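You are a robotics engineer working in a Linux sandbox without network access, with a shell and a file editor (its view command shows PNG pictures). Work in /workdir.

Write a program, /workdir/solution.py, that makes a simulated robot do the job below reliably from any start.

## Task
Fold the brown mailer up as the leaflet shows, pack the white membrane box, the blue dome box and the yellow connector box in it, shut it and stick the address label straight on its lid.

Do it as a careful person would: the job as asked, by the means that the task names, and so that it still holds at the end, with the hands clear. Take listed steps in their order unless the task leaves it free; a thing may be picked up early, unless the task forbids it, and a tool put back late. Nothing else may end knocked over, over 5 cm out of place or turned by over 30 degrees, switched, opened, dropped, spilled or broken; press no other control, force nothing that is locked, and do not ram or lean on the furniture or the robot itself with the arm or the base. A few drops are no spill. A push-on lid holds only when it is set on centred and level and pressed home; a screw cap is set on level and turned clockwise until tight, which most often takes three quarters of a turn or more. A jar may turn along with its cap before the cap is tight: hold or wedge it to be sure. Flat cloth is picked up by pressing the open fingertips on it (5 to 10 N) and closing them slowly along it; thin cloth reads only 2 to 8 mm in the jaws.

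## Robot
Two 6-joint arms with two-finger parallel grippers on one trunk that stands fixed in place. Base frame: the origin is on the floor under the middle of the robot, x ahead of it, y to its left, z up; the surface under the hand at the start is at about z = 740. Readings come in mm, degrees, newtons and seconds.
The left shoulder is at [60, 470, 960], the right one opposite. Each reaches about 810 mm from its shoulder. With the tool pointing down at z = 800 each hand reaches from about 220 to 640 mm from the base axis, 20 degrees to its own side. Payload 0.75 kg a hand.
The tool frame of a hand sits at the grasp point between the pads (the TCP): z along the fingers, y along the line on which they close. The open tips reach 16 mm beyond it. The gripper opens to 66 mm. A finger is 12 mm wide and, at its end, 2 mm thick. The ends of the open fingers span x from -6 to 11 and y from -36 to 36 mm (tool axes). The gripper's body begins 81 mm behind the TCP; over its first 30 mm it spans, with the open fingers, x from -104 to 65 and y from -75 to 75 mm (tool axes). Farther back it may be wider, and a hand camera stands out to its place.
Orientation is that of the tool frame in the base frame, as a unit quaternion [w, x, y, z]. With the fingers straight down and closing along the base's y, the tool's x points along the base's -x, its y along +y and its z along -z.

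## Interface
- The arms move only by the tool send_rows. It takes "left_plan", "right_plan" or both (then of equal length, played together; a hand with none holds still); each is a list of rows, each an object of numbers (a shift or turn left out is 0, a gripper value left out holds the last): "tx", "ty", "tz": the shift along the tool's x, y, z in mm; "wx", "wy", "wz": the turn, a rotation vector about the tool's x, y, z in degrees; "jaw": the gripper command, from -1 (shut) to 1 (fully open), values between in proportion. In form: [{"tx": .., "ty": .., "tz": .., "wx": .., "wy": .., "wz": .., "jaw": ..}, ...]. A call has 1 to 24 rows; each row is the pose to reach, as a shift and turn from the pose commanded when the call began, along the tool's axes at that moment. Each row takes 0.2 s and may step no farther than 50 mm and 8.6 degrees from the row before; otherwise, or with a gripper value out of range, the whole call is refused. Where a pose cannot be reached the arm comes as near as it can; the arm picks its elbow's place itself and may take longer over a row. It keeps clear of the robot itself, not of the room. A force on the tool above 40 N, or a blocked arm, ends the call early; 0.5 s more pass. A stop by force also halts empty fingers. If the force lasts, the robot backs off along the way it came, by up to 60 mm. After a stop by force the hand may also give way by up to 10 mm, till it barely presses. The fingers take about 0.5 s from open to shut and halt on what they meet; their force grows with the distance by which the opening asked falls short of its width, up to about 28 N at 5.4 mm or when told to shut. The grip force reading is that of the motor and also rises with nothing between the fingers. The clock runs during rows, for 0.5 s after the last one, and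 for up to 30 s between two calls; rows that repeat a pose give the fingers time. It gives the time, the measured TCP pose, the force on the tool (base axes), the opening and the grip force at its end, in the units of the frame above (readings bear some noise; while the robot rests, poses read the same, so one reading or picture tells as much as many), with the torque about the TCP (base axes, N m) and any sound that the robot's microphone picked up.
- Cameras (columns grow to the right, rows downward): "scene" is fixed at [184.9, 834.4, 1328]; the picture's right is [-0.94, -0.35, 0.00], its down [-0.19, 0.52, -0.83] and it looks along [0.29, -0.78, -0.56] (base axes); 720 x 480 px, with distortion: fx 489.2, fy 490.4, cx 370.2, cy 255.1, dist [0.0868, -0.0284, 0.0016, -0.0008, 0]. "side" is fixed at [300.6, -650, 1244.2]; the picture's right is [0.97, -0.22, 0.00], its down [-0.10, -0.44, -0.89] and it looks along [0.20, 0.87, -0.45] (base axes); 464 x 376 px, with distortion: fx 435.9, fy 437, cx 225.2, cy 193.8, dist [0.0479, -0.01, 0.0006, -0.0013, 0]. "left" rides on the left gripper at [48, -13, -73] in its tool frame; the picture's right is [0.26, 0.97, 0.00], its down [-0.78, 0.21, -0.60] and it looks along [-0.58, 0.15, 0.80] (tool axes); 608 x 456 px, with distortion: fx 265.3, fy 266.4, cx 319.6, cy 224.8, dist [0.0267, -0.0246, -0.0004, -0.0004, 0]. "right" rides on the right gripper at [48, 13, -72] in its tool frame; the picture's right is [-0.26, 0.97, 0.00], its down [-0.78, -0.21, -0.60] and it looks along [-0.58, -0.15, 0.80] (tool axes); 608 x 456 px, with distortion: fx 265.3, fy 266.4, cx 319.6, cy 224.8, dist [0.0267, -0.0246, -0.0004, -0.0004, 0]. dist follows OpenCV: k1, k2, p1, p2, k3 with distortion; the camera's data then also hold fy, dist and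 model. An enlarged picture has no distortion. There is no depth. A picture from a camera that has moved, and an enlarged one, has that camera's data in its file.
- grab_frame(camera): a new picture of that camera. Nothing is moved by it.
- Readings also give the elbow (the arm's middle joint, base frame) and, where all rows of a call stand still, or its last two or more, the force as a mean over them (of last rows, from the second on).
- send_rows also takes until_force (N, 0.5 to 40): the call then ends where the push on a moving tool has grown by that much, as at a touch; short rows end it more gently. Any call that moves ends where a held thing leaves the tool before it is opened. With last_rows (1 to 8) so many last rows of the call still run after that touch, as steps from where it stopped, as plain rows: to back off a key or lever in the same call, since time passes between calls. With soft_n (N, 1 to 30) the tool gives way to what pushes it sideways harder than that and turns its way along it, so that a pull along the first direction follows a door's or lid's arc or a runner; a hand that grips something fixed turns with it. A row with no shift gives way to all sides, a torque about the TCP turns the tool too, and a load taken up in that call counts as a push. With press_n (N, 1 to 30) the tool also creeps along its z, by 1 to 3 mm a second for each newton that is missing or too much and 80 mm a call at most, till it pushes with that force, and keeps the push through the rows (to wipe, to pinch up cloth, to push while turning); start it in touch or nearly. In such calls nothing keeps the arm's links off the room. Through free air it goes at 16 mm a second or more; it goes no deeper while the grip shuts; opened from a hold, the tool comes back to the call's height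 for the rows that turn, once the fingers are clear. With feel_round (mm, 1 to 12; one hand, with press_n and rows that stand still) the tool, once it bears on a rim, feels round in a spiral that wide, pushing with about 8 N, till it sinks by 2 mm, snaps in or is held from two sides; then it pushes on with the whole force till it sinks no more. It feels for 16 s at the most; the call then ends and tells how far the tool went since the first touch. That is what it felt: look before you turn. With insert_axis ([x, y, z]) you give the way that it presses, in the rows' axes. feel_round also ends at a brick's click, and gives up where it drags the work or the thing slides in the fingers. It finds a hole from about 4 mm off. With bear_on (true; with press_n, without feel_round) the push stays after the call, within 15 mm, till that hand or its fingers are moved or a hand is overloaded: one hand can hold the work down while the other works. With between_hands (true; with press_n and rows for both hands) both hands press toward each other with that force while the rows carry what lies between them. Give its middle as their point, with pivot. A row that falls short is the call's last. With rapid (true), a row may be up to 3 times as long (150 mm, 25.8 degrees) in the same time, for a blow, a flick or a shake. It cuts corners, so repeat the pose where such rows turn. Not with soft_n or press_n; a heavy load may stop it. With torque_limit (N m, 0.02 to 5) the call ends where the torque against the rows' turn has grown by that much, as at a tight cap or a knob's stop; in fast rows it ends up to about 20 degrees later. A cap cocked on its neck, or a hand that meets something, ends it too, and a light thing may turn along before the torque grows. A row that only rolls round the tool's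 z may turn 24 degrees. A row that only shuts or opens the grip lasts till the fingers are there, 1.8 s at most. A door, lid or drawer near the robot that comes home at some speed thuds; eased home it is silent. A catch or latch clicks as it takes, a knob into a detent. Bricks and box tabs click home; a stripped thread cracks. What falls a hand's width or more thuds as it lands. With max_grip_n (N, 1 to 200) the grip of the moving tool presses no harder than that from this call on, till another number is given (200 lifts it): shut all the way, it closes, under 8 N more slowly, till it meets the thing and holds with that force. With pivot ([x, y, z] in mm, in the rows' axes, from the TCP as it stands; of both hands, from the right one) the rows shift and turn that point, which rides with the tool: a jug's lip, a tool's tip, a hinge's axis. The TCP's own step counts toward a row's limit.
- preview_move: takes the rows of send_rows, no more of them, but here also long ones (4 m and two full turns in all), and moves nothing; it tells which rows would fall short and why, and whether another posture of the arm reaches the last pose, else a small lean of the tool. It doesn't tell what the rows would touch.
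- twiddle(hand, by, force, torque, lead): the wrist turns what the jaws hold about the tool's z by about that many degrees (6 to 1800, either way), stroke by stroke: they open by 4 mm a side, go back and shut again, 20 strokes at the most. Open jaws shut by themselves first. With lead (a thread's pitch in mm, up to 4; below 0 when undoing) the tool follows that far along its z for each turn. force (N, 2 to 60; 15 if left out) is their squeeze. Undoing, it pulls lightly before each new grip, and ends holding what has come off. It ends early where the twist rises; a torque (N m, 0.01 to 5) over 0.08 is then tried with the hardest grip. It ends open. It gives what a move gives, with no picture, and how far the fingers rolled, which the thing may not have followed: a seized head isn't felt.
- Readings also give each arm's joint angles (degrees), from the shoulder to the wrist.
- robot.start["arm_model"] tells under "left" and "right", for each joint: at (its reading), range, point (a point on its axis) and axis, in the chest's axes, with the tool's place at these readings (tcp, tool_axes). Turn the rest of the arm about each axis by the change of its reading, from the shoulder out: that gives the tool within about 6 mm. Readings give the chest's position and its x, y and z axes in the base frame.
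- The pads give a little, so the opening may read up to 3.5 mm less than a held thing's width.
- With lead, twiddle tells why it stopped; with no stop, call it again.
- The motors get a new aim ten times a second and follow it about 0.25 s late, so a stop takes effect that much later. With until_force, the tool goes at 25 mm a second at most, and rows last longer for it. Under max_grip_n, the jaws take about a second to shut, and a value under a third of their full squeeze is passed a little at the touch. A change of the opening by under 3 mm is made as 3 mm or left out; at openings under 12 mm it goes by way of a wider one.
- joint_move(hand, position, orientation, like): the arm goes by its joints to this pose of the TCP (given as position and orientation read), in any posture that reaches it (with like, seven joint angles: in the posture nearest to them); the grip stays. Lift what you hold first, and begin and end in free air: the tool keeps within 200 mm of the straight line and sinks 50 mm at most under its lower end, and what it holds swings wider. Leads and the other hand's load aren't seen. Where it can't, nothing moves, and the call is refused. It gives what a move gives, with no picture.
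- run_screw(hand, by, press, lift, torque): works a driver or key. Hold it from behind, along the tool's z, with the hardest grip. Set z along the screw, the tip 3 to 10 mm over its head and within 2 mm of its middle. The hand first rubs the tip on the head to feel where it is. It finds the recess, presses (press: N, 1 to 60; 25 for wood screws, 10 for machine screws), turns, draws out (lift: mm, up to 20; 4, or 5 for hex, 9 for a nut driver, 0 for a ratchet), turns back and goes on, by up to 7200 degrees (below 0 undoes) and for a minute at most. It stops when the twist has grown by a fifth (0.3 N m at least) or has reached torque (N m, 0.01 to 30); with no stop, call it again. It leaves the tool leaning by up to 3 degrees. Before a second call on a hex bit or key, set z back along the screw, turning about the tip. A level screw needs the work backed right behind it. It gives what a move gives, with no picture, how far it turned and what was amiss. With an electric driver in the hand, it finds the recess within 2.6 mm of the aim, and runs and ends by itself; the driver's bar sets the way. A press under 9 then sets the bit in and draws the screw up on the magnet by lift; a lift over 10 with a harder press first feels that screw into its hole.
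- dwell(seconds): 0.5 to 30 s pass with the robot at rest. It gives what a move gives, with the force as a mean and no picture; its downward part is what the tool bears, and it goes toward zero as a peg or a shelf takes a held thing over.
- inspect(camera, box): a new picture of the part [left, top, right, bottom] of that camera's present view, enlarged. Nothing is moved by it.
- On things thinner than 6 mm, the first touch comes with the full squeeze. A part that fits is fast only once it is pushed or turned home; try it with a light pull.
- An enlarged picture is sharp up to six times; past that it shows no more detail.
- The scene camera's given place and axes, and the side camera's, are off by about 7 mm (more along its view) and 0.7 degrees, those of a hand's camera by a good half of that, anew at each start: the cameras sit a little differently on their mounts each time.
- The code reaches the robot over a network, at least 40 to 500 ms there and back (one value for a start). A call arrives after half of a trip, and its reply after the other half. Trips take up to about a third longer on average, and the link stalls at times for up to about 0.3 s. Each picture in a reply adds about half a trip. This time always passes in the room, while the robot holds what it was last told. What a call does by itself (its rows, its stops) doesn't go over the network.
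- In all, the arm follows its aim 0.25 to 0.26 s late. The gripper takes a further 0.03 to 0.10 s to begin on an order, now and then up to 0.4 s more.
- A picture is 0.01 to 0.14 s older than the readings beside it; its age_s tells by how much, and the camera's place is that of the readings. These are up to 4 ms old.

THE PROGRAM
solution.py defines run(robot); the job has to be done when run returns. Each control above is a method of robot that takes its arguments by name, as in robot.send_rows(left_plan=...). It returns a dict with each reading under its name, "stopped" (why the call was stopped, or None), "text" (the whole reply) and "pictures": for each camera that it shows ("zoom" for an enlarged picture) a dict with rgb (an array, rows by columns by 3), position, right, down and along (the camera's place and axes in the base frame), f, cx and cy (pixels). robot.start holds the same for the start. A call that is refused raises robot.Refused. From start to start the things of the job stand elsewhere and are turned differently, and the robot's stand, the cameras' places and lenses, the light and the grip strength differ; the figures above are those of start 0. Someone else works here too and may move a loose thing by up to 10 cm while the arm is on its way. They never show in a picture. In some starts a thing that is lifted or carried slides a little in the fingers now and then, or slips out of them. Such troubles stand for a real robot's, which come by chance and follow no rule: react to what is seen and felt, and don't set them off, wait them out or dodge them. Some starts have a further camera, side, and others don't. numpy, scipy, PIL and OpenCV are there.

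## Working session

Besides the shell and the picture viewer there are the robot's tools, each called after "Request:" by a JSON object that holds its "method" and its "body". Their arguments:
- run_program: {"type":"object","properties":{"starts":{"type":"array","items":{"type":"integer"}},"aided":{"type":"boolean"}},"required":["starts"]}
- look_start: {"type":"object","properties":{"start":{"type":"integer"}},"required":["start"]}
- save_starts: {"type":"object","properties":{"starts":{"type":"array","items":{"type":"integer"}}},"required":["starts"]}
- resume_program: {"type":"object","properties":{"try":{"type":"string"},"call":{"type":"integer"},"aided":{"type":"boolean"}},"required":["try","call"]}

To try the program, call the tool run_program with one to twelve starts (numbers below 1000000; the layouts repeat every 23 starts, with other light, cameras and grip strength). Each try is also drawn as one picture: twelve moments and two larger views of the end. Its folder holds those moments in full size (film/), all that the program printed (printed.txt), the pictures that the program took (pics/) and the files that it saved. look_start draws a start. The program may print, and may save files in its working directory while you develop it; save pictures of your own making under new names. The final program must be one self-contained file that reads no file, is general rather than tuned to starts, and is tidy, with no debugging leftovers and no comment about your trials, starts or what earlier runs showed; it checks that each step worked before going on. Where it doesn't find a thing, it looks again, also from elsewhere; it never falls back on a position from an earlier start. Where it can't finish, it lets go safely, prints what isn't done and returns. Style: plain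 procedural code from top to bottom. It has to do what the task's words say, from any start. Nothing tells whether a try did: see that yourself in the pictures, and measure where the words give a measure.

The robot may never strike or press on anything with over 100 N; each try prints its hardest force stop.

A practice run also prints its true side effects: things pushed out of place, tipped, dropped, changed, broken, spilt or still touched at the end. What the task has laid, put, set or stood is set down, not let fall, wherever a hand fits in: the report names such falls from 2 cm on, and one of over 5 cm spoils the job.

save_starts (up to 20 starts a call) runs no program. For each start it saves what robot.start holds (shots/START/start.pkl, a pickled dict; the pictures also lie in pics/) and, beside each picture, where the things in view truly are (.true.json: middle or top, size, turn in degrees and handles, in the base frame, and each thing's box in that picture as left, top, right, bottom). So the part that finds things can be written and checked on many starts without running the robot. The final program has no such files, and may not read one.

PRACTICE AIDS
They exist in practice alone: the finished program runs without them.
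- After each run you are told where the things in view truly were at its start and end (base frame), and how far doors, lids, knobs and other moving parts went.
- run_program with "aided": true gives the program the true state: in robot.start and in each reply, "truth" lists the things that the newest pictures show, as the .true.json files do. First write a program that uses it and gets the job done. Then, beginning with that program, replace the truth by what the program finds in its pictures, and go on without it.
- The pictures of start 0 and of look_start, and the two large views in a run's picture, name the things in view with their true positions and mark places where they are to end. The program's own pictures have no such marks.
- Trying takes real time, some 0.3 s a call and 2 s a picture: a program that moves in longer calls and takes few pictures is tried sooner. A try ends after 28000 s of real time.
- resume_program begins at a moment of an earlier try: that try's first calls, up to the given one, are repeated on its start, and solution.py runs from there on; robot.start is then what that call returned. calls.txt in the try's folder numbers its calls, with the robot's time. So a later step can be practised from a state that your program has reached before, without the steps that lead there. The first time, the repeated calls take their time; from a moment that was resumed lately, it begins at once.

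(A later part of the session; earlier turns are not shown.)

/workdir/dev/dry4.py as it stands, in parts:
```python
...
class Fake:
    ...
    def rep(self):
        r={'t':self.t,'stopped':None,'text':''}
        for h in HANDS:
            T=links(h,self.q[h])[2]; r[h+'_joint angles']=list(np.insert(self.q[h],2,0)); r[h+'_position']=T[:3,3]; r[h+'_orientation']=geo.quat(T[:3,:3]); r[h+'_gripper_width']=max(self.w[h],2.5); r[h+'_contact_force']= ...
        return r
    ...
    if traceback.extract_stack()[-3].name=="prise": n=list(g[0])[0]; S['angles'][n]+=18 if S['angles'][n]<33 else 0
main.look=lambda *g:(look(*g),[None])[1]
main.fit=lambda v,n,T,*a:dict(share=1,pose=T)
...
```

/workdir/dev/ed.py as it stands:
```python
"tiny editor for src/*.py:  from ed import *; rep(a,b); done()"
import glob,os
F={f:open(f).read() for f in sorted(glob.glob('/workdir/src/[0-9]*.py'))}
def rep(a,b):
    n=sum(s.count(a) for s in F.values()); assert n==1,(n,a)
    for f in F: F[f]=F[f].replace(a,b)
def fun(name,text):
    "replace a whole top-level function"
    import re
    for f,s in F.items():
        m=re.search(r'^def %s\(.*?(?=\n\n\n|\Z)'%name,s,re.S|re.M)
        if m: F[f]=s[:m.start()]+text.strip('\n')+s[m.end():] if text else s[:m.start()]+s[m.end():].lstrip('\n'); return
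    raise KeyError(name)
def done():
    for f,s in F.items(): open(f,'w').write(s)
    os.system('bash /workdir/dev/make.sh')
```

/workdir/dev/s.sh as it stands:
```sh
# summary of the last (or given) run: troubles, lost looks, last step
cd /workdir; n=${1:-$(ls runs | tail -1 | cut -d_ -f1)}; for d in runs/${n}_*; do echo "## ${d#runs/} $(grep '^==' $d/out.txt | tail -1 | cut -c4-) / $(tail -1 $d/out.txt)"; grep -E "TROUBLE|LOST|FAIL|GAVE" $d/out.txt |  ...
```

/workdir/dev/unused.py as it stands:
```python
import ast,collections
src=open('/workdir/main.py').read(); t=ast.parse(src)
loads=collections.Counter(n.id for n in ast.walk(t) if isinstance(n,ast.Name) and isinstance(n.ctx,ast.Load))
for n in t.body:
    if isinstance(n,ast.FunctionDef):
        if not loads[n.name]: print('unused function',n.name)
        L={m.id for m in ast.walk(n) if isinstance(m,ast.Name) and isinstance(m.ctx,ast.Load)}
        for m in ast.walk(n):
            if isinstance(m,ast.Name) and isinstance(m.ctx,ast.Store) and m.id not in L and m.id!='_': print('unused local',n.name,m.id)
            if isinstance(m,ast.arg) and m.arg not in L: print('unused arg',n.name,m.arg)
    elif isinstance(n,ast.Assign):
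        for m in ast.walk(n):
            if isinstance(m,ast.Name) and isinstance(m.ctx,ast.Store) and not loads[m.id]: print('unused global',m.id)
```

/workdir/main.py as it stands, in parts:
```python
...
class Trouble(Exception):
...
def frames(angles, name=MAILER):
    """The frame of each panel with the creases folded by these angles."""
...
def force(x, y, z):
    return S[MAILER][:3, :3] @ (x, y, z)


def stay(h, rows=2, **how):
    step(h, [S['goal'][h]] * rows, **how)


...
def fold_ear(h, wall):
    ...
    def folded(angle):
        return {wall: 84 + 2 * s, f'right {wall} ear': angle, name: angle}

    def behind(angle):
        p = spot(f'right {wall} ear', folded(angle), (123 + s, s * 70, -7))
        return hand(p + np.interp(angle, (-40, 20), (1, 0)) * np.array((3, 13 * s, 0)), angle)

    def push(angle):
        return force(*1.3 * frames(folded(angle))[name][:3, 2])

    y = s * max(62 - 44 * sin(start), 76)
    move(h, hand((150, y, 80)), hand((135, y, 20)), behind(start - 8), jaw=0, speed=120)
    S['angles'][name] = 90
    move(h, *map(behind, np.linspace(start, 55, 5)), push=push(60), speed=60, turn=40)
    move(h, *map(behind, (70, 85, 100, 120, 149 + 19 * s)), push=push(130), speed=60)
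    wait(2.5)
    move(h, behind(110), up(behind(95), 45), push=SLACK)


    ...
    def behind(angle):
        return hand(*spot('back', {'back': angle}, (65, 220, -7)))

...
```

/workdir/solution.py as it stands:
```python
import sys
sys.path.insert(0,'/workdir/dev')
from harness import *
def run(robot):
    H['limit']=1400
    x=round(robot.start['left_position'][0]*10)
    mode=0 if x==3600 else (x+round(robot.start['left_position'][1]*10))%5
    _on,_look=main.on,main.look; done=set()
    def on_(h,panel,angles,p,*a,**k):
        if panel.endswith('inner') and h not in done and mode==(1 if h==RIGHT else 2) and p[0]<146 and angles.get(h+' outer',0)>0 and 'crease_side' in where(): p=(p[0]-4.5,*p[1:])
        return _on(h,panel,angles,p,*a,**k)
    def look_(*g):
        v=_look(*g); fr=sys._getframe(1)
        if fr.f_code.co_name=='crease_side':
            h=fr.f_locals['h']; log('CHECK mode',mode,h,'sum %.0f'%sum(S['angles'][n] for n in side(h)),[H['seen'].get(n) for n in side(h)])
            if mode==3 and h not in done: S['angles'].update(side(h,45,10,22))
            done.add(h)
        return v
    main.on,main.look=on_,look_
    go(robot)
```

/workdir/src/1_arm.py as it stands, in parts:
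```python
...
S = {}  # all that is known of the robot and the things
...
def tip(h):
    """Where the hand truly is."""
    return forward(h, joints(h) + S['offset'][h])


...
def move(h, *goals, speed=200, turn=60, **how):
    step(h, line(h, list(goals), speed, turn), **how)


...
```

```bash
cd /workdir; cp main.py solution.py; bash dev/s.sh 124; for d in runs/124_*; do echo "$d $(grep CHECK $d/out.txt | sed 's/CHECK //' | tr '\n' ';')"; done; cat tmp/m.py
```

```text
## 124_start2028 press it on #645 848s cpu 31 / end #669 874s cpu 31
## 124_start2029 press it on #615 761s cpu 30 / end #639 786s cpu 31
## 124_start2030 press it on #707 923s cpu 34 / end #731 949s cpu 34
## 124_start2031 press it on #696 1006s cpu 33 / end #720 1035s cpu 34
## 124_start2032 press it on #635 836s cpu 30 / end #659 864s cpu 31
## 124_start2033 press it on #799 1339s cpu 38 / end #823 1374s cpu 38
#595 pack:1543 white box LOST 0.26 0.00/0 492,108,-8 132.1,-154.6,81.1
#661 pack:1543 blue box LOST 0.26 0.00/0 456,120,-88 71.0,-196.7,71.1
#689 pack:1543 blue box LOST 0.27 0.00/0 284,136,-176 -82.0,-138.2,2.1
## 124_start2034 press it on #632 866s cpu 33 / end #656 894s cpu 33
## 124_start2035 press it on #656 876s cpu 31 / end #680 903s cpu 32
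## 124_start46 press it on #728 1024s cpu 34 / end #752 1053s cpu 34
## 124_start60 press it on #665 842s cpu 31 / end #689 868s cpu 32
## 124_start82 press it on #628 1037s cpu 30 / end #652 1072s cpu 31
## 124_start92 press it on #624 803s cpu 30 / end #648 829s cpu 31
runs/124_start2028 mode 2 right sum 97 [46.4, 35.5, 17.2];mode 2 left sum 97 [44.9, 39.3, 15.8];
runs/124_start2029 mode 2 right sum 100 [44.6, 38.3, 17.3];mode 2 left sum 96 [43.3, 41.1, 14.4];
runs/124_start2030 mode 4 right sum 101 [44.3, 36.5, 19.8];mode 4 left sum 98 [44.7, 39.7, 14.6];
runs/124_start2031 mode 3 right sum 98 [45.6, 38.7, 16.0];mode 3 right sum 95 [43.6, 38.9, 13.7];mode 3 left sum 97 [47.0, 36.4, 15.1];mode 3 left sum 94 [43.6, 38.9, 13.1];
runs/124_start2032 mode 2 right sum 98 [44.4, 34.4, 19.3];mode 2 left sum 100 [43.2, 42.8, 15.4];
runs/124_start2033 mode 3 right sum 100 [46.7, 38.7, 17.9];mode 3 right sum 98 [49.1, 36.7, 16.8];mode 3 left sum 99 [47.5, 38.3, 13.7];mode 3 left sum 98 [46.2, 39.0, 13.3];
runs/124_start2034 mode 1 right sum 100 [44.4, 39.2, 15.6];mode 1 left sum 101 [45.9, 39.1, 17.8];
runs/124_start2035 mode 1 right sum 100 [42.2, 42.6, 17.1];mode 1 left sum 98 [44.6, 41.0, 14.1];
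runs/124_start46 mode 0 right sum 98 [47.7, 34.6, 17.6];mode 0 left sum 99 [46.9, 37.6, 15.2];
runs/124_start60 mode 1 right sum 78 [50.4, 8.4, 22.9];mode 1 right sum 96 [41.0, 40.1, 18.2];mode 1 left sum 96 [44.7, 39.3, 13.5];
runs/124_start82 mode 4 right sum 99 [46.0, 37.0, 16.5];mode 4 left sum 97 [45.2, 37.4, 15.3];
runs/124_start92 mode 0 right sum 98 [47.0, 38.1, 16.1];mode 0 left sum 100 [46.8, 37.7, 15.7];
import glob,re,collections,numpy as np
runs=[d for p in('112','120','122') for d in sorted(glob.glob(f'/workdir/runs/{p}_*'))]
big=collections.defaultdict(list); cnt=collections.defaultdict(list); tilt=collections.defaultdict(list); stops=collections.defaultdict(list)
for d in runs:
    s=d.split('start')[1]; step=None; n0=0
    for l in open(d+'/full.txt'):
        if l.startswith('=='):
            n=int(re.search(r'#(\d+)',l)[1])
            if step: cnt[step].append(n-n0)
            step=l[3:l.index('#')].strip(); n0=n; continue
        if step and step.startswith('pack') and '/120_' in d: continue
        m=re.match(r'#(\d+) \d+ (\w+):(\d+)',l)
        if not m: continue
        for e in re.findall(r' e(-?\d+),(-?\d+),(-?\d+)',l):
            e=np.array(e,float)
            if np.linalg.norm(e)>11: big[step,m[2]].append(f'{s}#{m[1]}:{np.linalg.norm(e):.0f}')
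        t=re.search(r' \d+,-?\d+,(7\d\d),-?\d+,(\d+)',l)
        if t and int(t[2])>5: tilt[step,m[2]].append(f'{s}#{m[1]}:{t[2]}')
        if 'force' in l: stops[step,m[2]].append(s)
for k,v in cnt.items(): print(k,sorted(v))
for name,D in(('ERR',big),('TILT',tilt),('STOP',stops)):
    for k,v in D.items(): print(name,k,len(v),*v[:9])
```

```bash
cd /workdir; sed -i "s/in('112','120','122')/in('124',)/" tmp/m.py; python3 tmp/m.py | cut -c1-200; for d in runs/124_*; do echo "${d#runs/124_} $(grep -E 'tuck_in' $d/full.txt | grep -oE '(lid|tuck)=[-0-9]+' | tail -12| tr '\n' ' ')"; done; awk '/== pack the white/,/== shut/' runs/124_start2033/out.txt | cut -c1-150
```

```text
find the things [44, 44, 44, 44, 44, 44, 44, 44, 44, 44, 44, 44]
make room [18, 18, 19, 28, 28, 28, 36, 36, 36, 36, 36, 45]
lay the blank ready [50, 50, 50, 50, 50, 59, 59, 59, 59, 59, 118, 171]
raise its edges [64, 64, 64, 64, 64, 64, 64, 66, 66, 66, 93, 129]
fold the back wall up [40, 41, 41, 65, 76, 77, 77, 86, 89, 89, 89, 111]
fold the front wall up and the right ears in [34, 34, 34, 34, 34, 34, 34, 34, 34, 34, 34, 44]
crease the right side [19, 19, 19, 19, 19, 19, 19, 19, 19, 35, 35, 35]
fold the left ears in [35, 35, 35, 35, 35, 35, 35, 35, 35, 35, 35, 35]
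crease the left side [19, 19, 19, 19, 19, 19, 19, 19, 19, 19, 35, 35]
lock the left side [28, 28, 28, 28, 29, 29, 29, 29, 29, 29, 29, 30]
lock the right side [30, 30, 30, 31, 32, 32, 32, 33, 33, 33, 34, 34]
fold the right wing [27, 27, 27, 27, 27, 27, 28, 28, 28, 28, 28, 28]
fold the left wing [33, 33, 33, 33, 33, 33, 34, 34, 34, 34, 34, 34]
fold the tuck flap [21, 21, 21, 21, 21, 21, 21, 21, 21, 21, 21, 21]
pack the white box [16, 16, 16, 16, 16, 16, 16, 16, 16, 16, 16, 67]
pack the blue box [16, 16, 16, 16, 16, 16, 16, 16, 16, 16, 16, 71]
pack the yellow box [16, 16, 16, 16, 16, 16, 16, 16, 16, 16, 16, 16]
shut the lid [35, 35, 35, 35, 35, 35, 35, 35, 35, 35, 35, 35]
lay the label on the lid [30, 30, 30, 30, 30, 30, 30, 30, 30, 30, 30, 36]
ERR ('fold the front wall up and the right ears in', 'fold_ear') 10 2028#296:15 2031#309:13 2033#319:14 2034#287:13 46#369:18 46#370:63 46#379:12 60#301:13 82#283:12
ERR ('crease the left side', 'crease_side') 1 2028#376:14
ERR ('lock the left side', 'lock_side') 8 2028#396:18 2028#400:14 2028#401:12 2031#441:20 2031#445:12 60#421:12 60#422:13 60#423:11
ERR ('lay the blank ready', 'prise') 4 2029#93:13 2029#105:13 2030#202:14 2030#224:17
ERR ('lay the blank ready', 'seize') 4 2029#116:15 2030#213:15 2033#170:16 2033#171:12
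ERR ('lay the blank ready', 'lay_ready') 1 2029#118:11
ERR ('raise its edges', 'prise') 10 2029#196:16 2030#263:12 2032#149:12 2032#165:13 2033#245:11 2035#167:12 2035#195:12 46#196:13 60#150:12
ERR ('fold the back wall up', 'prise') 5 2031#245:13 2035#246:12 60#237:14 60#238:11 82#219:12
ERR ('pack the white box', 'carry_in') 1 2033#590:75
ERR ('pack the white box', 'shove') 1 2033#641:11
ERR ('pack the blue box', 'carry_in') 1 2033#684:122
ERR ('crease the right side', 'crease_side') 5 2035#334:17 46#405:11 60#327:22 60#328:45 60#332:18
ERR ('raise its edges', 'slide') 3 46#170:48 46#171:17 46#182:19
ERR ('fold the back wall up', 'seize') 2 46#297:11 92#208:13
STOP ('lock the left side', 'lock_side') 1 2028
STOP ('raise its edges', 'prise') 3 2029 2032 2034
STOP ('raise its edges', 'slide') 3 46 46 46
start2028 lid=-21 tuck=120 lid=-6 tuck=122 lid=26 tuck=125 lid=59 tuck=123 lid=74 tuck=121 tuck=101 lid=76 
start2029 tuck=74 tuck=106 lid=-19 tuck=116 lid=-4 tuck=120 lid=26 lid=59 tuck=117 lid=74 tuck=114 tuck=101 
start2030 tuck=105 lid=-20 tuck=114 lid=-5 tuck=121 lid=25 tuck=124 lid=59 lid=74 tuck=120 tuck=101 lid=76 
start2031 tuck=110 lid=-20 tuck=121 lid=-5 lid=26 tuck=124 lid=60 tuck=120 lid=73 tuck=118 tuck=102 lid=77 
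start2032 tuck=77 tuck=108 lid=-19 tuck=119 lid=-6 tuck=123 lid=26 lid=60 lid=74 tuck=119 tuck=101 lid=77 
start2033 tuck=107 lid=-20 tuck=121 lid=-6 tuck=123 lid=25 tuck=128 lid=58 lid=73 tuck=126 tuck=102 lid=76 
start2034 tuck=108 lid=-18 tuck=118 lid=-4 tuck=123 lid=27 lid=60 tuck=120 lid=74 tuck=118 tuck=101 lid=76 
start2035 tuck=106 lid=-19 tuck=117 lid=-5 tuck=124 lid=26 lid=61 tuck=122 lid=74 tuck=119 tuck=101 lid=77 
start46 tuck=107 lid=-20 tuck=116 lid=-5 tuck=123 lid=26 tuck=125 lid=60 lid=74 tuck=121 tuck=101 lid=76 
start60 tuck=78 tuck=109 lid=-20 tuck=119 lid=-3 lid=27 lid=60 tuck=117 lid=74 tuck=115 tuck=101 lid=76 
start82 lid=-20 tuck=117 lid=-7 tuck=123 lid=24 tuck=126 lid=59 tuck=123 lid=73 tuck=121 tuck=102 lid=76 
start92 lid=-20 tuck=118 lid=-4 tuck=121 lid=26 tuck=124 lid=60 tuck=121 lid=74 tuck=118 tuck=101 lid=76 
== pack the white box #580 997s cpu 29
#582 approach:856 white box ok 0.79 0.99/114 482,440,-180 0.1,0.5,-0.5
#589 carry_in:1498 LOOK 0.99/134 was 1.4,0.5,0.4 is 0.1,-0.6,-0.0 lbe=89+13 lfe=89+7 li=96-6 lt=83+12 rt=81+10 rw=93+6
#590 send:234 STOP l5 held
#595 pack:1541 LOOK 0.98/262 was 0.1,-0.6,-0.0 is 0.5,-1.4,-0.1 lbe=89+13 lfe=89+7 li=96-6 lt=83+12
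#595 pack:1543 white box LOST 0.26 0.00/0 492,108,-8 132.1,-154.6,81.1
#608 pack:1545 white box ok 0.90 0.99/125 360,264,-89 -0.1,0.9,0.0
#610 approach:856 white box ok 0.82 0.99/124 361,261,-89 1.2,-1.8,0.1
#617 carry_in:1498 LOOK 0.99/132 was 0.5,-1.4,-0.1 is 0.5,-0.5,0.0 lbe=89+13 lfe=89+7 li=96-6 lt=83+12 lw=92-4
#618 send:234 STOP l8 held
#623 pack:1541 LOOK 0.99/252 was 0.5,-1.5,0.0 is 0.8,-1.7,-0.1 lbe=89+13 lfe=89+7 li=96-6 lt=83+12
#623 pack:1543 white box ok 0.69 0.92/58 362,145,-89 -0.7,-0.4,0.4
#636 pack:1545 white box ok 0.71 0.96/150 364,143,-88 0.7,-2.0,0.8
#647 pack:1541 LOOK 0.99/269 was -4.2,-0.7,-0.1 is 0.3,-1.6,0.1 lbe=89+13 lfe=89+7 li=96-6 lt=83+12
#647 pack:1543 white box ok 0.70 0.97/61 367,137,-88 -1.0,-0.2,-0.1
== pack the blue box #647 1096s cpu 32
#649 approach:856 blue box ok 0.84 0.99/78 590,458,-0 -0.1,-0.7,-0.2
#654 send:234 STOP l9 held
#657 carry_in:1498 LOOK 0.99/128 was 0.3,-1.6,0.1 is -1.0,-0.9,0.1 lbe=89+13 lfe=89+7 li=96-6 lt=83+12 rt=81+16
#661 pack:1541 LOOK 0.99/263 was -1.0,-0.9,0.1 is 0.3,-1.8,0.1 lbe=89+13 lfe=89+7 li=96-6 lt=83+12
#661 pack:1543 blue box LOST 0.26 0.00/0 456,120,-88 71.0,-196.7,71.1
#674 pack:1545 blue box ok 0.85 0.99/139 386,315,-160 0.4,-1.4,-0.8
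#676 approach:856 blue box ok 0.88 0.99/78 385,316,-160 -0.6,-1.0,-0.7
#683 carry_in:1498 LOOK 0.99/124 was 0.3,-1.8,0.1 is 0.3,-1.0,-0.0 lbe=89+13 lfe=89+7 li=96-6 lt=83+12
#684 send:234 STOP l5 held
#689 pack:1541 LOOK 0.98/255 was 0.3,-1.0,-0.0 is 0.3,-1.7,0.2 lbe=89+13 lfe=89+7 li=96-6 lt=83+12
#689 pack:1543 blue box LOST 0.27 0.00/0 284,136,-176 -82.0,-138.2,2.1
#702 pack:1545 blue box ok 0.88 0.99/114 367,272,-179 0.7,-1.5,-0.7
#704 approach:856 blue box ok 0.84 0.99/78 366,273,-179 0.1,-1.2,-0.5
#711 carry_in:1498 LOOK 0.99/117 was 0.3,-1.7,0.2 is 0.3,-1.2,0.1 lbe=89+13 lfe=89+7 li=96-6 lt=83+12
#718 pack:1541 LOOK 0.99/269 was 0.3,-1.2,0.1 is 0.4,-1.6,0.1 lbe=89+13 lfe=89+7 li=96-6 lt=83+12
#718 pack:1543 blue box ok 0.84 0.97/77 385,93,-180 1.9,-6.1,-0.5
== pack the yellow box #718 1204s cpu 35
#720 approach:856 yellow box ok 0.84 0.99/68 584,399,-180 -0.4,-0.3,0.3
#727 carry_in:1498 LOOK 0.99/122 was 0.4,-1.6,0.1 is 0.2,-1.5,0.1 lbe=89+13 lfe=89+7 li=96-6 lt=83+12
#734 pack:1541 LOOK 0.99/266 was 0.2,-1.5,0.1 is 0.5,-1.9,0.1 lbe=89+13 lfe=89+7 li=96-6 lt=83+12
#734 pack:1543 yellow box ok 0.92 0.80/55 379,147,-179 2.0,-2.9,0.0
== shut the lid #734 1230s cpu 36
```

```bash
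cd /workdir; sed -n '/^#36[3-9] /p;/^#37[0-9] /p;/^#38[0-4] /p' runs/124_start46/full.txt | cut -c1-190; echo; sed -n '/^#16[0-9] /p;/^#17[0-9] /p;/^#18[0-9] /p' runs/124_start46/full.txt | cut -c1-190; for s in 2028 2031 2033 2034 60 82 92; do grep -E "fold_ear:" runs/124_start$s/full.txt | head -3 | cut -c1-150; done
```

```text
#363 511 front_wall:1165>send:234 l-57,-51,4 e-2,-3,-2 w2/26 F-0,1,16 353,133,741,-90,0
#364 513 peer:1155>send:234 r208,-20,150 e-2,-0,-0 w66/0 
#366 front_wall:1168 LOOK 0.93/171 was 3.1,-1.6,-0.0 is -0.9,3.5,0.0 front=81+1
#367 515 fold_ears:1240>send:234 r170,-20,110 e0,0,0 w0/20 
#368 517 fold_ear:1224>send:234 r113,90,21 e-0,-1,0 w0/21 
#369 520 fold_ear:1226>send:234 r124,41,23 e9,15,-1 w0/20 353,133,742,-90,0 rbe=31
#370 522 fold_ear:1227>send:234 r94,88,26 e36,52,2 w0/21 F2,-16,5 374,155,743,-74,1 front=84 rbe=37 ro=-4 rw=8
#371 525 fold_ears:1241>fold_ear:1228 374,156,743,-74,1
#372 526 fold_ear:1229>send:234 r93,13,68 e-1,-3,-2 w0/20 360,143,741,-85,0 front=82 rbe=7 ro=1 rw=0
#373 527 fold_ears:1242>send:234 r171,-9,107 e1,1,-3 w0/20 
#374 529 stay:785>send:234 r170,-11,109 e0,-1,-1 w66/0 
#376 fold_ears:1244 LOOK 0.95/156 was -7.9,-6.5,-5.0 is -0.8,0.4,0.3 rbe=~11
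#377 531 fold_ears:1240>send:234 r171,-21,109 e1,-1,-1 w0/19 
#378 534 fold_ear:1224>send:234 r111,89,24 e-2,-2,3 w0/20 360,142,741,-85,0
#379 536 fold_ear:1226>send:234 r123,35,23 e8,9,-1 w0/19 358,141,742,-86,0 rbe=32
#380 538 fold_ear:1227>send:234 r62,42,25 e4,6,1 w0/19 F-4,-8,0 361,142,742,-85,0 back=80 rbe=172
#381 541 fold_ears:1241>fold_ear:1228 361,143,742,-84,0
#382 542 fold_ear:1229>send:234 r97,16,65 e3,1,-5 w0/19 361,142,741,-84,0 rbe=99
#383 544 fold_ears:1242>send:234 r172,-9,107 e2,1,-3 w0/19 
#384 545 stay:785>send:234 r171,-11,109 e1,-1,-1 w66/0 

#160 225 rise:789>send:234 l165,-21,73 e1,-1,2 w66/0 
#161 226 prise:1006>send:234 l168,-22,70 e-0,-2,0 w66/0 
#163 prise:1007 LOOK 0.96/211 was -5.3,-15.3,2.9 is 0.3,0.4,0.0 ri=29-2
#164 229 draw:984>send:234 l-30,-26,123 e-0,-0,-0 w66/0  lo=0
#166 draw:985 LOOK 0.97/352 was 0.3,0.4,0.0 is 1.0,-0.2,-0.1
#167 231 bear:794>send:234 l-30,-30,10 e-1,-3,-1 w0/20 
#168 232 bear:795>send:234 l-29,-27,3 e0,-0,0 w0/20 355,246,742,-99,0
#169 233 bear:796>send:234 l-29,-26,3 e0,0,0 w0/19 F2,0,15 355,246,741,-99,0
#170 234 slide:816>send:234 l-23,-24,4 e-47,7,1 w0/0 355,241,742,-98,0 STOP l3 force 40 N
#171 236 slide:816>send:234 l7,-29,3 e-17,2,0 w0/0 r384,68,275 e0,-1,-2 w66/0 351,224,741,-98,0 STOP l2 force 40 N
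#172 237 slide:816>send:234 l16,-31,3 e-7,-0,-0 w0/1 F-1,6,11 r384,69,274 e1,-1,-2 w66/0 349,217,741,-98,0
#173 238 lift_off:800>send:234 l21,-33,10 e-3,-2,-1 w0/0 348,216,742,-97,0
#174 239 rise:789>send:234 l22,-31,74 e-2,-0,1 w0/0 
#175 240 draw:984>anchor:181 l-30,-27,74 e-1,-1,1 w0/0 
#176 241 draw:984>send:234 l-37,-21,122 e-1,1,-1 w66/0 
#178 draw:985 LOOK 0.96/346 was -5.7,-21.9,-2.1 is 0.0,-0.2,-0.6
#179 243 bear:794>send:234 l-40,-23,8 e-2,-2,-3 w0/20 
#180 245 bear:795>send:234 l-38,-22,3 e0,0,0 w0/20 F-3,3,6 348,216,741,-97,0
#181 246 bear:796>send:234 l-38,-21,3 e-0,0,-0 w0/21 F1,-1,13 
#182 247 slide:816>send:234 l-33,-19,3 e-18,5,0 w0/0 348,213,742,-97,0 STOP l3 force 40 N
#183 248 slide:816>send:234 l-24,-23,3 e-9,1,-0 w1/2 F-2,8,15 r354,63,278 e-1,0,1 w66/0 346,207,741,-97,0
#184 249 lift_off:800>send:234 l-19,-27,9 e-4,-2,-2 w0/0 344,205,742,-97,0
#185 250 rise:789>send:234 l-16,-22,73 e-1,2,0 w0/0 
#186 252 draw:984>anchor:181 l-39,-19,74 e-0,3,1 w0/0 
#187 253 draw:984>send:234 l-37,-20,123 e1,2,-0 w66/0 
#189 draw:985 LOOK 0.95/351 was -1.8,-11.9,-0.6 is 0.3,-0.9,-0.1
#295 386 fold_ear:1224>send:234 r112,91,21 e-1,-0,0 w0/26 364,139,741,-90,0
#296 388 fold_ear:1226>send:234 r123,39,24 e8,13,-1 w0/25 364,139,742,-90,0 rbe=34
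#297 390 fold_ear:1227>send:234 r58,39,26 e0,3,2 w0/26 367,141,742,-88,0 back=83 rbe=160
#308 442 fold_ear:1224>send:234 r112,90,22 e-0,-2,1 w0/24 361,132,741,-90,0
#309 444 fold_ear:1226>send:234 r122,37,23 e7,11,-2 w0/24 361,132,742,-90,0 rbe=33
#310 447 fold_ear:1227>send:234 r57,39,27 e-0,3,3 w0/25 363,134,741,-89,0 back=81 rbe=166
#318 536 fold_ear:1224>send:234 r111,92,22 e-1,0,1 w0/26 
#319 539 fold_ear:1226>send:234 r123,37,24 e8,11,-1 w0/26 361,136,742,-90,0 rbe=32
#320 541 fold_ear:1227>send:234 r58,39,28 e0,3,4 w0/25 363,137,741,-89,0 back=80 rbe=166
#286 396 fold_ear:1224>send:234 r114,90,22 e1,-1,1 w0/18 
#287 399 fold_ear:1226>send:234 r121,37,23 e6,11,-1 w0/18 362,137,742,-90,0 rbe=37
#288 401 fold_ear:1227>send:234 r59,40,25 e2,4,1 w0/18 F-4,-7,1 365,139,742,-88,0 back=83 rbe=163
#300 375 fold_ear:1224>send:234 r112,91,23 e-1,0,2 w0/24 
#301 377 fold_ear:1226>send:234 r121,37,23 e6,11,-2 w0/24 364,134,742,-90,0 rbe=39
#302 379 fold_ear:1227>send:234 r61,41,25 e3,5,1 w0/25 F-2,-7,2 367,136,742,-87,0 back=82 rbe=167
#282 466 fold_ear:1224>send:234 r111,90,22 e-1,-2,1 w0/19 
#283 469 fold_ear:1226>send:234 r122,36,23 e6,10,-2 w0/19 357,138,742,-90,0 rbe=36
#284 471 fold_ear:1227>send:234 r59,39,26 e1,3,2 w0/18 359,139,741,-88,0 back=82 rbe=161
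#278 359 fold_ear:1224>send:234 r111,89,22 e-2,-2,1 w0/26 
#279 361 fold_ear:1226>send:234 r122,38,24 e7,12,-0 w0/26 F7,2,-1 354,136,742,-90,0 rbe=33
#280 363 fold_ear:1227>send:234 r59,40,25 e1,4,1 w0/26 357,138,741,-88,0 back=81 rbe=164
```

```bash
cd /workdir; for d in runs/124_*; do grep -E "fold_ear:1226" $d/full.txt | sed -E 's/^#[0-9]+ [0-9]+ [^ ]+ //; s/ w[0-9/]+//; s/ F[-0-9,]+//; s/ [0-9]+,[0-9]+,74[0-9],[-0-9]+,[0-9]+//' | tr -s ' ' | tr '\n' '|' ; echo; done; grep -n "def give" -A8 src/1_arm.py; grep -n "def aim" -A22 src/1_arm.py; grep -n "ear'" src/2_sight.py
```

```text
r123,39,24 e8,13,-1 rbe=34|r109,-31,28 e-5,-2,2 rfe=66|l-115,23,24 e0,-3,-0 lbe=54|l-111,-31,27 e3,-2,1 lfe=63|
r121,35,23 e6,9,-1 rbe=36|r111,-32,27 e-3,-3,1 rfe=57|l-115,24,24 e-0,-2,-1 lbe=50|l-110,-30,27 e4,-0,1 lfe=63|
r121,35,24 e5,9,-1 rbe=37|r111,-31,28 e-3,-2,2 rfe=62|l-116,24,24 e-1,-2,-1 lbe=48|l-111,-31,25 e3,-2,-1 lfe=62|
r122,37,23 e7,11,-2 rbe=33|r110,-31,28 e-4,-2,2 rfe=60|l-114,24,25 e1,-2,0 lbe=53|l-113,-31,26 e1,-2,0 lfe=59|
r119,31,23 e4,5,-1 rbe=40|r110,-33,27 e-4,-3,1 front=81 rfe=55|l-115,24,24 e-0,-3,-0 lbe=49|l-111,-29,26 e3,0,0 lfe=62|
r123,37,24 e8,11,-1 rbe=32|r109,-31,27 e-5,-2,1 rfe=61|l-115,25,24 e-0,-1,-0 lbe=51|l-109,-30,27 e5,-1,1 lfe=65|
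r121,37,23 e6,11,-1 rbe=37|r111,-31,28 e-3,-2,2 front=81 rfe=64|l-115,24,24 e0,-2,-1 lbe=50|l-111,-30,27 e3,-1,1 lfe=62|
r121,35,23 e6,9,-2 rbe=38|r111,-32,28 e-3,-2,2 front=82 rfe=60|l-115,24,24 e-0,-2,-0 lbe=51|l-111,-30,26 e3,-1,0 lfe=63|
r124,41,23 e9,15,-1 rbe=31|r123,35,23 e8,9,-1 rbe=32|r110,-30,27 e-4,-1,1 rfe=68|l-115,23,24 e0,-3,-1 lbe=54|l-111,-30,26 e3,-0,0 lfe=64|
r121,37,23 e6,11,-2 rbe=39|r111,-32,27 e-3,-2,1 rfe=66|l-116,25,23 e-1,-1,-1 lbe=48|l-111,-30,26 e3,-0,0 lfe=61|
r122,36,23 e6,10,-2 rbe=36|r111,-32,28 e-3,-2,2 rfe=61|l-114,25,25 e2,-1,1 lbe=52|l-111,-31,26 e3,-2,0 front=81 lfe=64|
r122,38,24 e7,12,-0 rbe=33|r109,-30,28 e-5,-1,2 rfe=68|l-114,25,25 e1,-1,-0 lbe=52|l-110,-29,26 e4,0,0 lfe=62|
142:def give(h, q, force):
143-    """How far the joints yield to a force at the finger ends."""
144-    p = forward(h, q)[:3, 3]
145-    levers = np.array([forward(h, q + d)[:3, 3] - p for d in np.eye(6) * .01]) / np.radians(10)
146-    return np.degrees(levers @ force / STIFFNESS)
147-
148-
149-def sag(h, q):
150-    """How far the joints yield to the arm's own weight."""
170:def aim(h, T):
171-    """The TCP command under which the hand rests at a pose, and its joint angles there."""
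172-    q = inverse(h, T, joints(h)) - S['offset'][h]
173-    return forward(h, q - sag(h, q)) @ inv(TIP), q
174-
175-
176-def anchor(h):
177-    """Command the hand's goal outright, so that its commanded pose is known."""
178-    C, q = aim(h, S['goal'][h])
179-    x, y, z, w = Rotation.from_matrix(C[:3, :3]).as_quat().tolist()
180-    with suppress(S['robot'].Refused):
181-        S['reply'] = S['robot'].joint_move(hand=h, position=C[:3, 3].tolist(), orientation=[w, x, y, z],
182-                                           like=np.insert(q, 2, 0).tolist())
183-        S['command'][h] = C
184-        S['adrift'].discard(h)
185-
186-
187-def reckon_command(h):
188-    """Tell a hand's commanded pose from its readings, after rows that were not played out."""
189-    q = joints(h)
190-    S['command'][h] = forward(h, q - sag(h, q) - give(h, q, S['reply'][h + '_contact_force'])) @ inv(TIP)
191-    S['adrift'].add(h)
192-
16:        'front ear': ('front', 89.8, [(89.8, -95.5), (108.5, -94.5), (133.5, -79.5), (133.5, -55.5),
18:        'back ear': ('back', 89.8, [(89.8, 51), (130, 51), (133.5, 55.5), (133.5, 78.5), (108.5, 94), (89.8, 95)]),
```

```bash
cd /workdir; cat > tmp/e.py <<'EOF'
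from ed import *
rep("""    def push(angle):
        return force(*1.3 * frames(folded(angle))[name][:3, 2])
""","""    def inward(angle):
        return force(*frames(folded(angle))[name][:3, 2])
""")
rep("""    move(h, *map(behind, np.linspace(start, 55, 5)), push=push(60), speed=60, turn=40)
    move(h, *map(behind, (70, 85, 100, 120, 149 + 19 * s)), push=push(130), speed=60)
""","""    move(h, *map(behind, np.linspace(start, 55, 5)), push=1.3 * inward(60), speed=60, turn=40)
    lag = np.clip((S['goal'][h] - tip(h))[:3, 3] @ inward(60), 0, 16)  # a stiff ear holds the arm back
    move(h, behind(70), behind(85), push=(1.3 + lag / 7) * inward(75), speed=30)
    move(h, behind(100), behind(120), behind(149 + 19 * s), push=1.3 * inward(130), speed=60)
""")
done()
EOF
dev/py /workdir/tmp/e.py; awk 'length>120' main.py; python3 dev/unused.py; grep -n "def play" -A32 src/1_arm.py; sed -n 196,243p src/1_arm.py; timeout 300 dev/py /workdir/dev/dry4.py "[12]" 5 6 2>&1 | cut -c1-200; cp main.py solution.py; cp main.py dev/main125.py
```

```text
unused function run
240:def play(paths, jaws, pushes, jolts=0, **options):
241-    """Send each hand along its path, a pose a row; its opening and push go evenly to the given ones."""
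242-    n = max(map(len, paths.values()))
243-    pushes = {h: np.array(pushes.get(h, S['push'][h]), float) for h in paths}
244-    total = n + any(norm(push) > 5 for push in pushes.values())
245-    plans = {h: commands(h, path + path[-1:] * (total - len(path)), pushes[h], n) for h, path in paths.items()}
246-    widths = {h: np.interp(np.arange(total) + 1, [0, n], [opening(h), jaws[h]]) for h in jaws}
247-    for first in range(0, total, 24):
248-        rows, rapid = {}, False
249-        for h, plan in plans.items():
250-            start, rows[h + '_plan'] = S['command'][h], []
251-            for k, C in enumerate(plan[first:first + 24], first):
252-                jaw = {'jaw': float(np.clip(widths[h][k] / 33 - 1, -1, 1))} if h in jaws else {}
253-                rows[h + '_plan'].append({**row(start, C), **jaw})
254-                rapid |= bool(span(S['command'][h], C, 49, 8.5) > 1)
255-                S['command'][h] = C
256-        why = send(**rows, **options, rapid=rapid)
257-        if not why:
258-            continue
259-        short = [float(mm) for mm in re.findall(r'short by ([\d.]+) mm', why)]
260-        for h in paths if short else HANDS:
261-            reckon_command(h)
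262-        if short and max(short) <= 10:
263-            continue
264-        # Card that folds between the jaws reads as a lost hold, and card that slips off them as a blow.
265-        near = all(norm((S['goal'][h] - tip(h))[:, 3]) < 35 for h in paths)
266-        jolt = 'force' in why and (near or total > n) and jolts < 2
267-        if jolt or 'held thing' in why:
268-            at = re.search(r'row (\d+)', why)
269-            done = first + (int(at.group(1)) - 1 if at else 23)
270-            rest = {h: paths[h][done:] or paths[h][-1:] if h in paths else [S['goal'][h]] for h in HANDS}
271-            return play(rest, jaws, {h: (1 - .15 * jolt) * push for h, push in pushes.items()}, jolts + jolt)
272-        for h in HANDS:
    return dict(zip(('tx', 'ty', 'tz', 'wx', 'wy', 'wz'), np.r_[D[:3, 3], turn_of(D)].tolist()))


def possible(h, goals):
    reply = S['robot'].preview_move(**{h + '_plan': [row(S['command'][h], aim(h, T)[0]) for T in goals]})
    return 'short by' not in reply['text']


def span(A, B, shift, turn):
    return max(norm((B - A)[:3, 3]) / shift, norm(turn_of(inv(A) @ B)) / turn)


def commands(h, path, push, ramp):
    """TCP commands that take the soft arm along the path while its push grows to the given one."""
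    before, S['push'][h] = S['push'][h], push
    last, found = joints(h), []
    if norm(before) > 5:
        last = inverse(h, S['goal'][h], last) - S['offset'][h]
    for k, T in enumerate(path, 1):
        q = inverse(h, T, last) - S['offset'][h]
        S['way'][h] = np.clip(S['way'][h] * (norm(push) <= 5) + (q - last) / .12, -1, 1)
        force = before + (push - before) * min(k / ramp, 1)
        found.append(forward(h, q - sag(h, q) + FRICTION * S['way'][h] + give(h, q, force)) @ inv(TIP))
        last = q
    S['goal'][h] = path[-1]
    return found


def note(reply):
    """Keep the newest readings, and count the clicks that are heard."""
    S['reply'] = reply
    S['clicks'] += 'click' in str(reply.get('heard'))
    return reply


def send(**arguments):
    """Send rows, and tell why they were not played out, if so."""
    try:
        reply = note(S['robot'].send_rows(**arguments))
    except S['robot'].Refused as refusal:
        return str(refusal)
    return reply['stopped'] or next((f'{key}: {reply[key]}' for key in reply if 'out of reach' in key), None)


def play(paths, jaws, pushes, jolts=0, **options):
    """Send each hand along its path, a pose a row; its opening and push go evenly to the given ones."""
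    n = max(map(len, paths.values()))
    pushes = {h: np.array(pushes.get(h, S['push'][h]), float) for h in paths}
12 | seize:1040>send:234 | left rail-left wing 20
12 | front_wall:1164>send:234 | left rail-left wing 5
12 | fold_ear:1224>send:234 | right cam-right wing 11
12 | fold_ear:1226>send:234 | right rail-right wing 10 | right joint-[55 41 92 10 11 30.] 12
12 | fold_ear:1229>send:234 | right d405-tuck -1
12 time 257
```

```bash
cd /workdir; cat > tmp/e.py <<'EOF'
from ed import *
rep("""    move(h, behind(70), behind(85), push=(1.3 + lag / 7) * inward(75), speed=30)
    move(h, behind(100), behind(120), behind(149 + 19 * s), push=1.3 * inward(130), speed=60)
""","""    stay(h, 3, push=1.3 * inward(60) + lag / 7 * inward(45))
    move(h, *map(behind, (70, 85, 100, 120, 149 + 19 * s)), push=1.3 * inward(130), speed=60)
""")
done()
EOF
dev/py /workdir/tmp/e.py; awk 'length>120' main.py; python3 dev/unused.py; timeout 300 dev/py /workdir/dev/dry4.py "[12]" 30 20 2>&1 | cut -c1-200; cp main.py solution.py; cp main.py dev/main125.py
```

```text
unused function run
Traceback (most recent call last):
  File "/workdir/dev/dry4.py", line 60, in <module>
    f.on=i>=int(sys.argv[2]); do(*a)
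                              ~~^^^^
  File "/workdir/main.py", line 1544, in pack
    view['log'] += .18  # the walls shade the inside
    ~~~~^^^^^^^
TypeError: 'NoneType' object is not subscriptable
```

```bash
cd /workdir; sed -i "s/(look(\*g),\[None\])\[1\]/(look(*g),[{'log':0}])[1]/" dev/dry4.py; timeout 300 dev/py /workdir/dev/dry4.py "[12]" 30 20 2>&1 | cut -c1-200; cmp main.py solution.py && echo same
```

```text
Traceback (most recent call last):
  File "/workdir/dev/dry4.py", line 60, in <module>
    f.on=i>=int(sys.argv[2]); do(*a)
                              ~~^^^^
  File "/workdir/main.py", line 1545, in pack
    if locate(name, [view], TABLE + z, S[MAILER]) and (abs(place_of(name) - (x, y)) < (leeway, 24)).all():
       ~~~~~~^^^^^^^^^^^^^^^^^^^^^^^^^^^^^^^^^^^^
  File "/workdir/dev/dry4.py", line 39, in locate
    if fr.f_code.co_name=='pack': l=fr.f_locals; S[name]=S[MAILER]@pose((l['x']-30*(l['_']==0),l['y'],0))
                                                                                    ~^^^^^
KeyError: "local variable ''_'' is not defined"
same
```

Request:
{"method": "run_program", "body": {"starts": [93,94,95,96,97,98,99,100,101,102,103,104], "aided": false}}

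```text
start 93: the program ran to its end; ended at 904 s after 700 calls; force stops 1, the hardest at 42 N; side effects: none; picture: runs/125_start93/film.png
truly, at the start (base frame, mm): brown mailer middle [379.0, -66.0, 741.0], turned -96.0 degrees; white membrane box middle [553.0, 194.0, 748.0], turned 166.0 degrees; brown mailer inside top [383.0, -67.0, 743.0], turned -96.0 degrees; blue dome box middle [330.0, 232.0, 748.0], turned 34.0 degrees; yellow connector box middle [567.0, 102.0, 748.0], turned -63.0 degrees; address label middle [534.0, -313.0, 815.0], turned -93.0 degrees; brown mailer left inner wall middle [398.0, 105.0, 741.0], turned to 0.0 degrees (shut 90.0, open 0.0); brown mailer left front ear middle [320.0, 51.0, 741.0], turned to -0.0 degrees (shut 90.0, open 0.0); brown mailer left wall top middle [395.0, 79.0, 741.0], turned to 0.0 degrees (shut 90.0, open 0.0); brown mailer left outer wall middle [392.0, 51.0, 741.0], turned to -0.0 degrees (shut 90.0, open 0.0); brown mailer right front ear middle [296.0, -169.0, 741.0], turned to -0.0 degrees (shut 90.0, open 0.0); brown mailer right outer wall middle [366.0, -184.0, 741.0], turned to -0.0 degrees (shut 90.0, open 0.0); brown mailer right wall top middle [363.0, -211.0, 741.0], turned to 0.0 degrees (shut 90.0, open 0.0); brown mailer front wall middle [307.0, -59.0, 741.0], turned to 0.0 degrees (shut 90.0, open 0.0); brown mailer right inner wall middle [360.0, -238.0, 741.0], turned to 0.0 degrees (shut 90.0, open 0.0); brown mailer left back ear middle [462.0, 36.0, 741.0], turned to 0.0 degrees (shut 90.0, open 0.0)
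truly, at the end (base frame, mm): brown mailer middle [368.0, 102.0, 741.0], turned -79.0 degrees; white membrane box middle [363.0, 120.0, 751.0], turned 101.0 degrees; brown mailer inside top [371.0, 103.0, 743.0], turned -79.0 degrees; blue dome box middle [376.0, 95.0, 767.0], turned -169.0 degrees; yellow connector box middle [360.0, 145.0, 767.0], turned -170.0 degrees; address label middle [373.0, 80.0, 790.0], turned -80.0 degrees; brown mailer left wall top middle [350.0, 191.0, 791.0], turned to 81.3 degrees (shut 90.0, open 0.0); brown mailer left outer wall middle [350.0, 194.0, 766.0], turned to 89.5 degrees (shut 90.0, open 0.0); brown mailer left lid wing middle [353.0, 183.0, 771.0], turned to 89.5 degrees (shut 90.0, open 0.0); brown mailer left inner wall middle [351.0, 187.0, 768.0], turned to 97.8 degrees (shut 90.0, open 0.0); brown mailer left back ear middle [377.0, 196.0, 764.0], turned to 89.4 degrees (shut 90.0, open 0.0); brown mailer left front ear middle [323.0, 185.0, 765.0], turned to 89.4 degrees (shut 90.0, open 0.0); brown mailer lid middle [368.0, 102.0, 788.0], turned to 91.5 degrees (shut 90.0, open 0.0); brown mailer back wall middle [415.0, 111.0, 766.0], turned to 91.3 degrees (shut 90.0, open 0.0); brown mailer front wall middle [320.0, 93.0, 766.0], turned to 89.2 degrees (shut 90.0, open 0.0); brown mailer tuck flap middle [323.0, 93.0, 765.0], turned to 88.0 degrees (shut 90.0, open 0.0)
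truly, parts that move: brown mailer left inner wall turns from 90 (shut) to 0 (open) degrees: 0 at the start, -0.3 to 110.3 on the way, 97.8 at the end; brown mailer left front ear turns from 90 (shut) to 0 (open) degrees: -0 at the start, -0 to 156.7 on the way, 89.4 at the end; brown mailer left wall top turns from 90 (shut) to 0 (open) degrees: 0 at the start, -2.5 to 96.9 on the way, 81.3 at the end; brown mailer left outer wall turns from 90 (shut) to 0 (open) degrees: -0 at the start, -0.2 to 90.5 on the way, 89.5 at the end; brown mailer right front ear turns from 90 (shut) to 0 (open) degrees: -0 at the start, -0 to 152.2 on the way, 89.4 at the end; brown mailer right outer wall turns from 90 (shut) to 0 (open) degrees: -0 at the start, -0.2 to 90.5 on the way, 89.4 at the end; brown mailer right wall top turns from 90 (shut) to 0 (open) degrees: 0 at the start, -2.5 to 91.2 on the way, 86.8 at the end; brown mailer front wall turns from 90 (shut) to 0 (open) degrees: 0 at the start, 0 to 90 on the way, 89.2 at the end

start 94: the program ran to its end; ended at 1187 s after 693 calls; force stops 1, the hardest at 40 N; side effects: none; picture: runs/125_start94/film.png
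truly, at the start (base frame, mm): brown mailer middle [341.0, -102.0, 741.0], turned -82.0 degrees; white membrane box middle [430.0, 299.0, 748.0], turned 58.0 degrees; brown mailer inside top [345.0, -102.0, 743.0], turned -82.0 degrees; blue dome box middle [376.0, 180.0, 748.0], turned -138.0 degrees; yellow connector box middle [440.0, 86.0, 748.0], turned 51.0 degrees; address label middle [448.0, -313.0, 815.0], turned -84.0 degrees; brown mailer front wall middle [269.0, -112.0, 741.0], turned to 0.0 degrees (shut 90.0, open 0.0); brown mailer right outer wall middle [357.0, -219.0, 741.0], turned to -0.0 degrees (shut 90.0, open 0.0); brown mailer right front ear middle [285.0, -221.0, 741.0], turned to -0.0 degrees (shut 90.0, open 0.0); brown mailer back wall middle [413.0, -92.0, 741.0], turned to -0.0 degrees (shut 90.0, open 0.0); brown mailer right wall top middle [361.0, -247.0, 741.0], turned to 0.0 degrees (shut 90.0, open 0.0); brown mailer right back ear middle [427.0, -202.0, 741.0], turned to 0.0 degrees (shut 90.0, open 0.0); brown mailer right inner wall middle [364.0, -273.0, 741.0], turned to 0.0 degrees (shut 90.0, open 0.0); brown mailer left front ear middle [255.0, -2.0, 741.0], turned to -0.0 degrees (shut 90.0, open 0.0); brown mailer left outer wall middle [325.0, 15.0, 741.0], turned to -0.0 degrees (shut 90.0, open 0.0); brown mailer lid middle [484.0, -82.0, 741.0], turned to -0.0 degrees (shut 90.0, open 0.0)
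truly, at the end (base frame, mm): brown mailer middle [367.0, 92.0, 741.0], turned -79.0 degrees; white membrane box middle [362.0, 114.0, 751.0], turned 102.0 degrees; brown mailer inside top [371.0, 93.0, 743.0], turned -79.0 degrees; blue dome box middle [374.0, 82.0, 767.0], turned 10.0 degrees; yellow connector box middle [358.0, 133.0, 767.0], turned 11.0 degrees; address label middle [371.0, 70.0, 790.0], turned -78.0 degrees; brown mailer left wall top middle [350.0, 180.0, 791.0], turned to 84.2 degrees (shut 90.0, open 0.0); brown mailer left outer wall middle [349.0, 184.0, 766.0], turned to 89.4 degrees (shut 90.0, open 0.0); brown mailer left lid wing middle [352.0, 172.0, 771.0], turned to 91.0 degrees (shut 90.0, open 0.0); brown mailer left inner wall middle [350.0, 177.0, 767.0], turned to 94.9 degrees (shut 90.0, open 0.0); brown mailer left back ear middle [376.0, 185.0, 764.0], turned to 89.4 degrees (shut 90.0, open 0.0); brown mailer left front ear middle [322.0, 175.0, 765.0], turned to 89.4 degrees (shut 90.0, open 0.0); label feeder middle [508.0, -306.0, 777.0], turned -84.0 degrees; brown mailer lid middle [367.0, 92.0, 788.0], turned to 91.4 degrees (shut 90.0, open 0.0); brown mailer back wall middle [414.0, 101.0, 766.0], turned to 91.4 degrees (shut 90.0, open 0.0); eight keycap middle [374.0, 556.0, 753.0], turned -90.0 degrees
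truly, parts that move: brown mailer front wall turns from 90 (shut) to 0 (open) degrees: 0 at the start, 0 to 90.7 on the way, 89.1 at the end; brown mailer right outer wall turns from 90 (shut) to 0 (open) degrees: -0 at the start, -0.2 to 90.5 on the way, 89.5 at the end; brown mailer right front ear turns from 90 (shut) to 0 (open) degrees: -0 at the start, -0 to 150.1 on the way, 89.4 at the end; brown mailer back wall turns from 90 (shut) to 0 (open) degrees: -0 at the start, -0.2 to 160.1 on the way, 91.4 at the end; brown mailer right wall top turns from 90 (shut) to 0 (open) degrees: 0 at the start, -2.5 to 92.8 on the way, 80.3 at the end; brown mailer right back ear turns from 90 (shut) to 0 (open) degrees: 0 at the start, -70.8 to 169.2 on the way, 89.4 at the end; brown mailer right inner wall turns from 90 (shut) to 0 (open) degrees: 0 at the start, 0 to 110.3 on the way, 98.7 at the end; brown mailer left front ear turns from 90 (shut) to 0 (open) degrees: -0 at the start, -0 to 157.9 on the way, 89.4 at the end

start 95: the program ran to its end; ended at 865 s after 672 calls; force stops 0; side effects: none; picture: runs/125_start95/film.png
truly, at the start (base frame, mm): brown mailer middle [324.0, 47.0, 741.0], turned -99.0 degrees; white membrane box middle [504.0, 283.0, 748.0], turned 157.0 degrees; brown mailer inside top [328.0, 47.0, 743.0], turned -99.0 degrees; blue dome box middle [519.0, 430.0, 748.0], turned -121.0 degrees; yellow connector box middle [435.0, 376.0, 748.0], turned -102.0 degrees; address label middle [513.0, -253.0, 815.0], turned -101.0 degrees; brown mailer right outer wall middle [305.0, -69.0, 741.0], turned to -0.0 degrees (shut 90.0, open 0.0); brown mailer right front ear middle [236.0, -50.0, 741.0], turned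 to -0.0 degrees (shut 90.0, open 0.0); brown mailer front wall middle [253.0, 59.0, 741.0], turned to 0.0 degrees (shut 90.0, open 0.0); brown mailer right wall top middle [301.0, -97.0, 741.0], turned to 0.0 degrees (shut 90.0, open 0.0); brown mailer right back ear middle [377.0, -73.0, 741.0], turned to 0.0 degrees (shut 90.0, open 0.0); brown mailer right inner wall middle [297.0, -123.0, 741.0], turned to 0.0 degrees (shut 90.0, open 0.0); brown mailer back wall middle [397.0, 36.0, 741.0], turned to -0.0 degrees (shut 90.0, open 0.0); brown mailer right lid wing middle [452.0, -74.0, 741.0], turned to 0.0 degrees (shut 90.0, open 0.0); brown mailer left front ear middle [271.0, 168.0, 741.0], turned to -0.0 degrees (shut 90.0, open 0.0); brown mailer lid middle [467.0, 24.0, 741.0], turned to -0.0 degrees (shut 90.0, open 0.0)
truly, at the end (base frame, mm): brown mailer middle [374.0, 106.0, 741.0], turned -79.0 degrees; white membrane box middle [370.0, 125.0, 751.0], turned 100.0 degrees; brown mailer inside top [378.0, 107.0, 743.0], turned -79.0 degrees; blue dome box middle [386.0, 98.0, 767.0], turned -169.0 degrees; yellow connector box middle [375.0, 147.0, 767.0], turned -169.0 degrees; address label middle [379.0, 83.0, 790.0], turned -78.0 degrees; brown mailer left wall top middle [357.0, 195.0, 791.0], turned to 85.0 degrees (shut 90.0, open 0.0); brown mailer left outer wall middle [356.0, 198.0, 766.0], turned to 89.4 degrees (shut 90.0, open 0.0); brown mailer left lid wing middle [359.0, 186.0, 771.0], turned to 91.6 degrees (shut 90.0, open 0.0); brown mailer left inner wall middle [358.0, 191.0, 767.0], turned to 94.1 degrees (shut 90.0, open 0.0); brown mailer left back ear middle [384.0, 200.0, 764.0], turned to 89.4 degrees (shut 90.0, open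 0.0); brown mailer left front ear middle [329.0, 189.0, 765.0], turned to 89.4 degrees (shut 90.0, open 0.0); brown mailer lid middle [374.0, 106.0, 788.0], turned to 91.5 degrees (shut 90.0, open 0.0); brown mailer back wall middle [421.0, 115.0, 766.0], turned to 91.3 degrees (shut 90.0, open 0.0); brown mailer front wall middle [326.0, 97.0, 766.0], turned to 89.2 degrees (shut 90.0, open 0.0); brown mailer tuck flap middle [329.0, 97.0, 765.0], turned to 88.0 degrees (shut 90.0, open 0.0)
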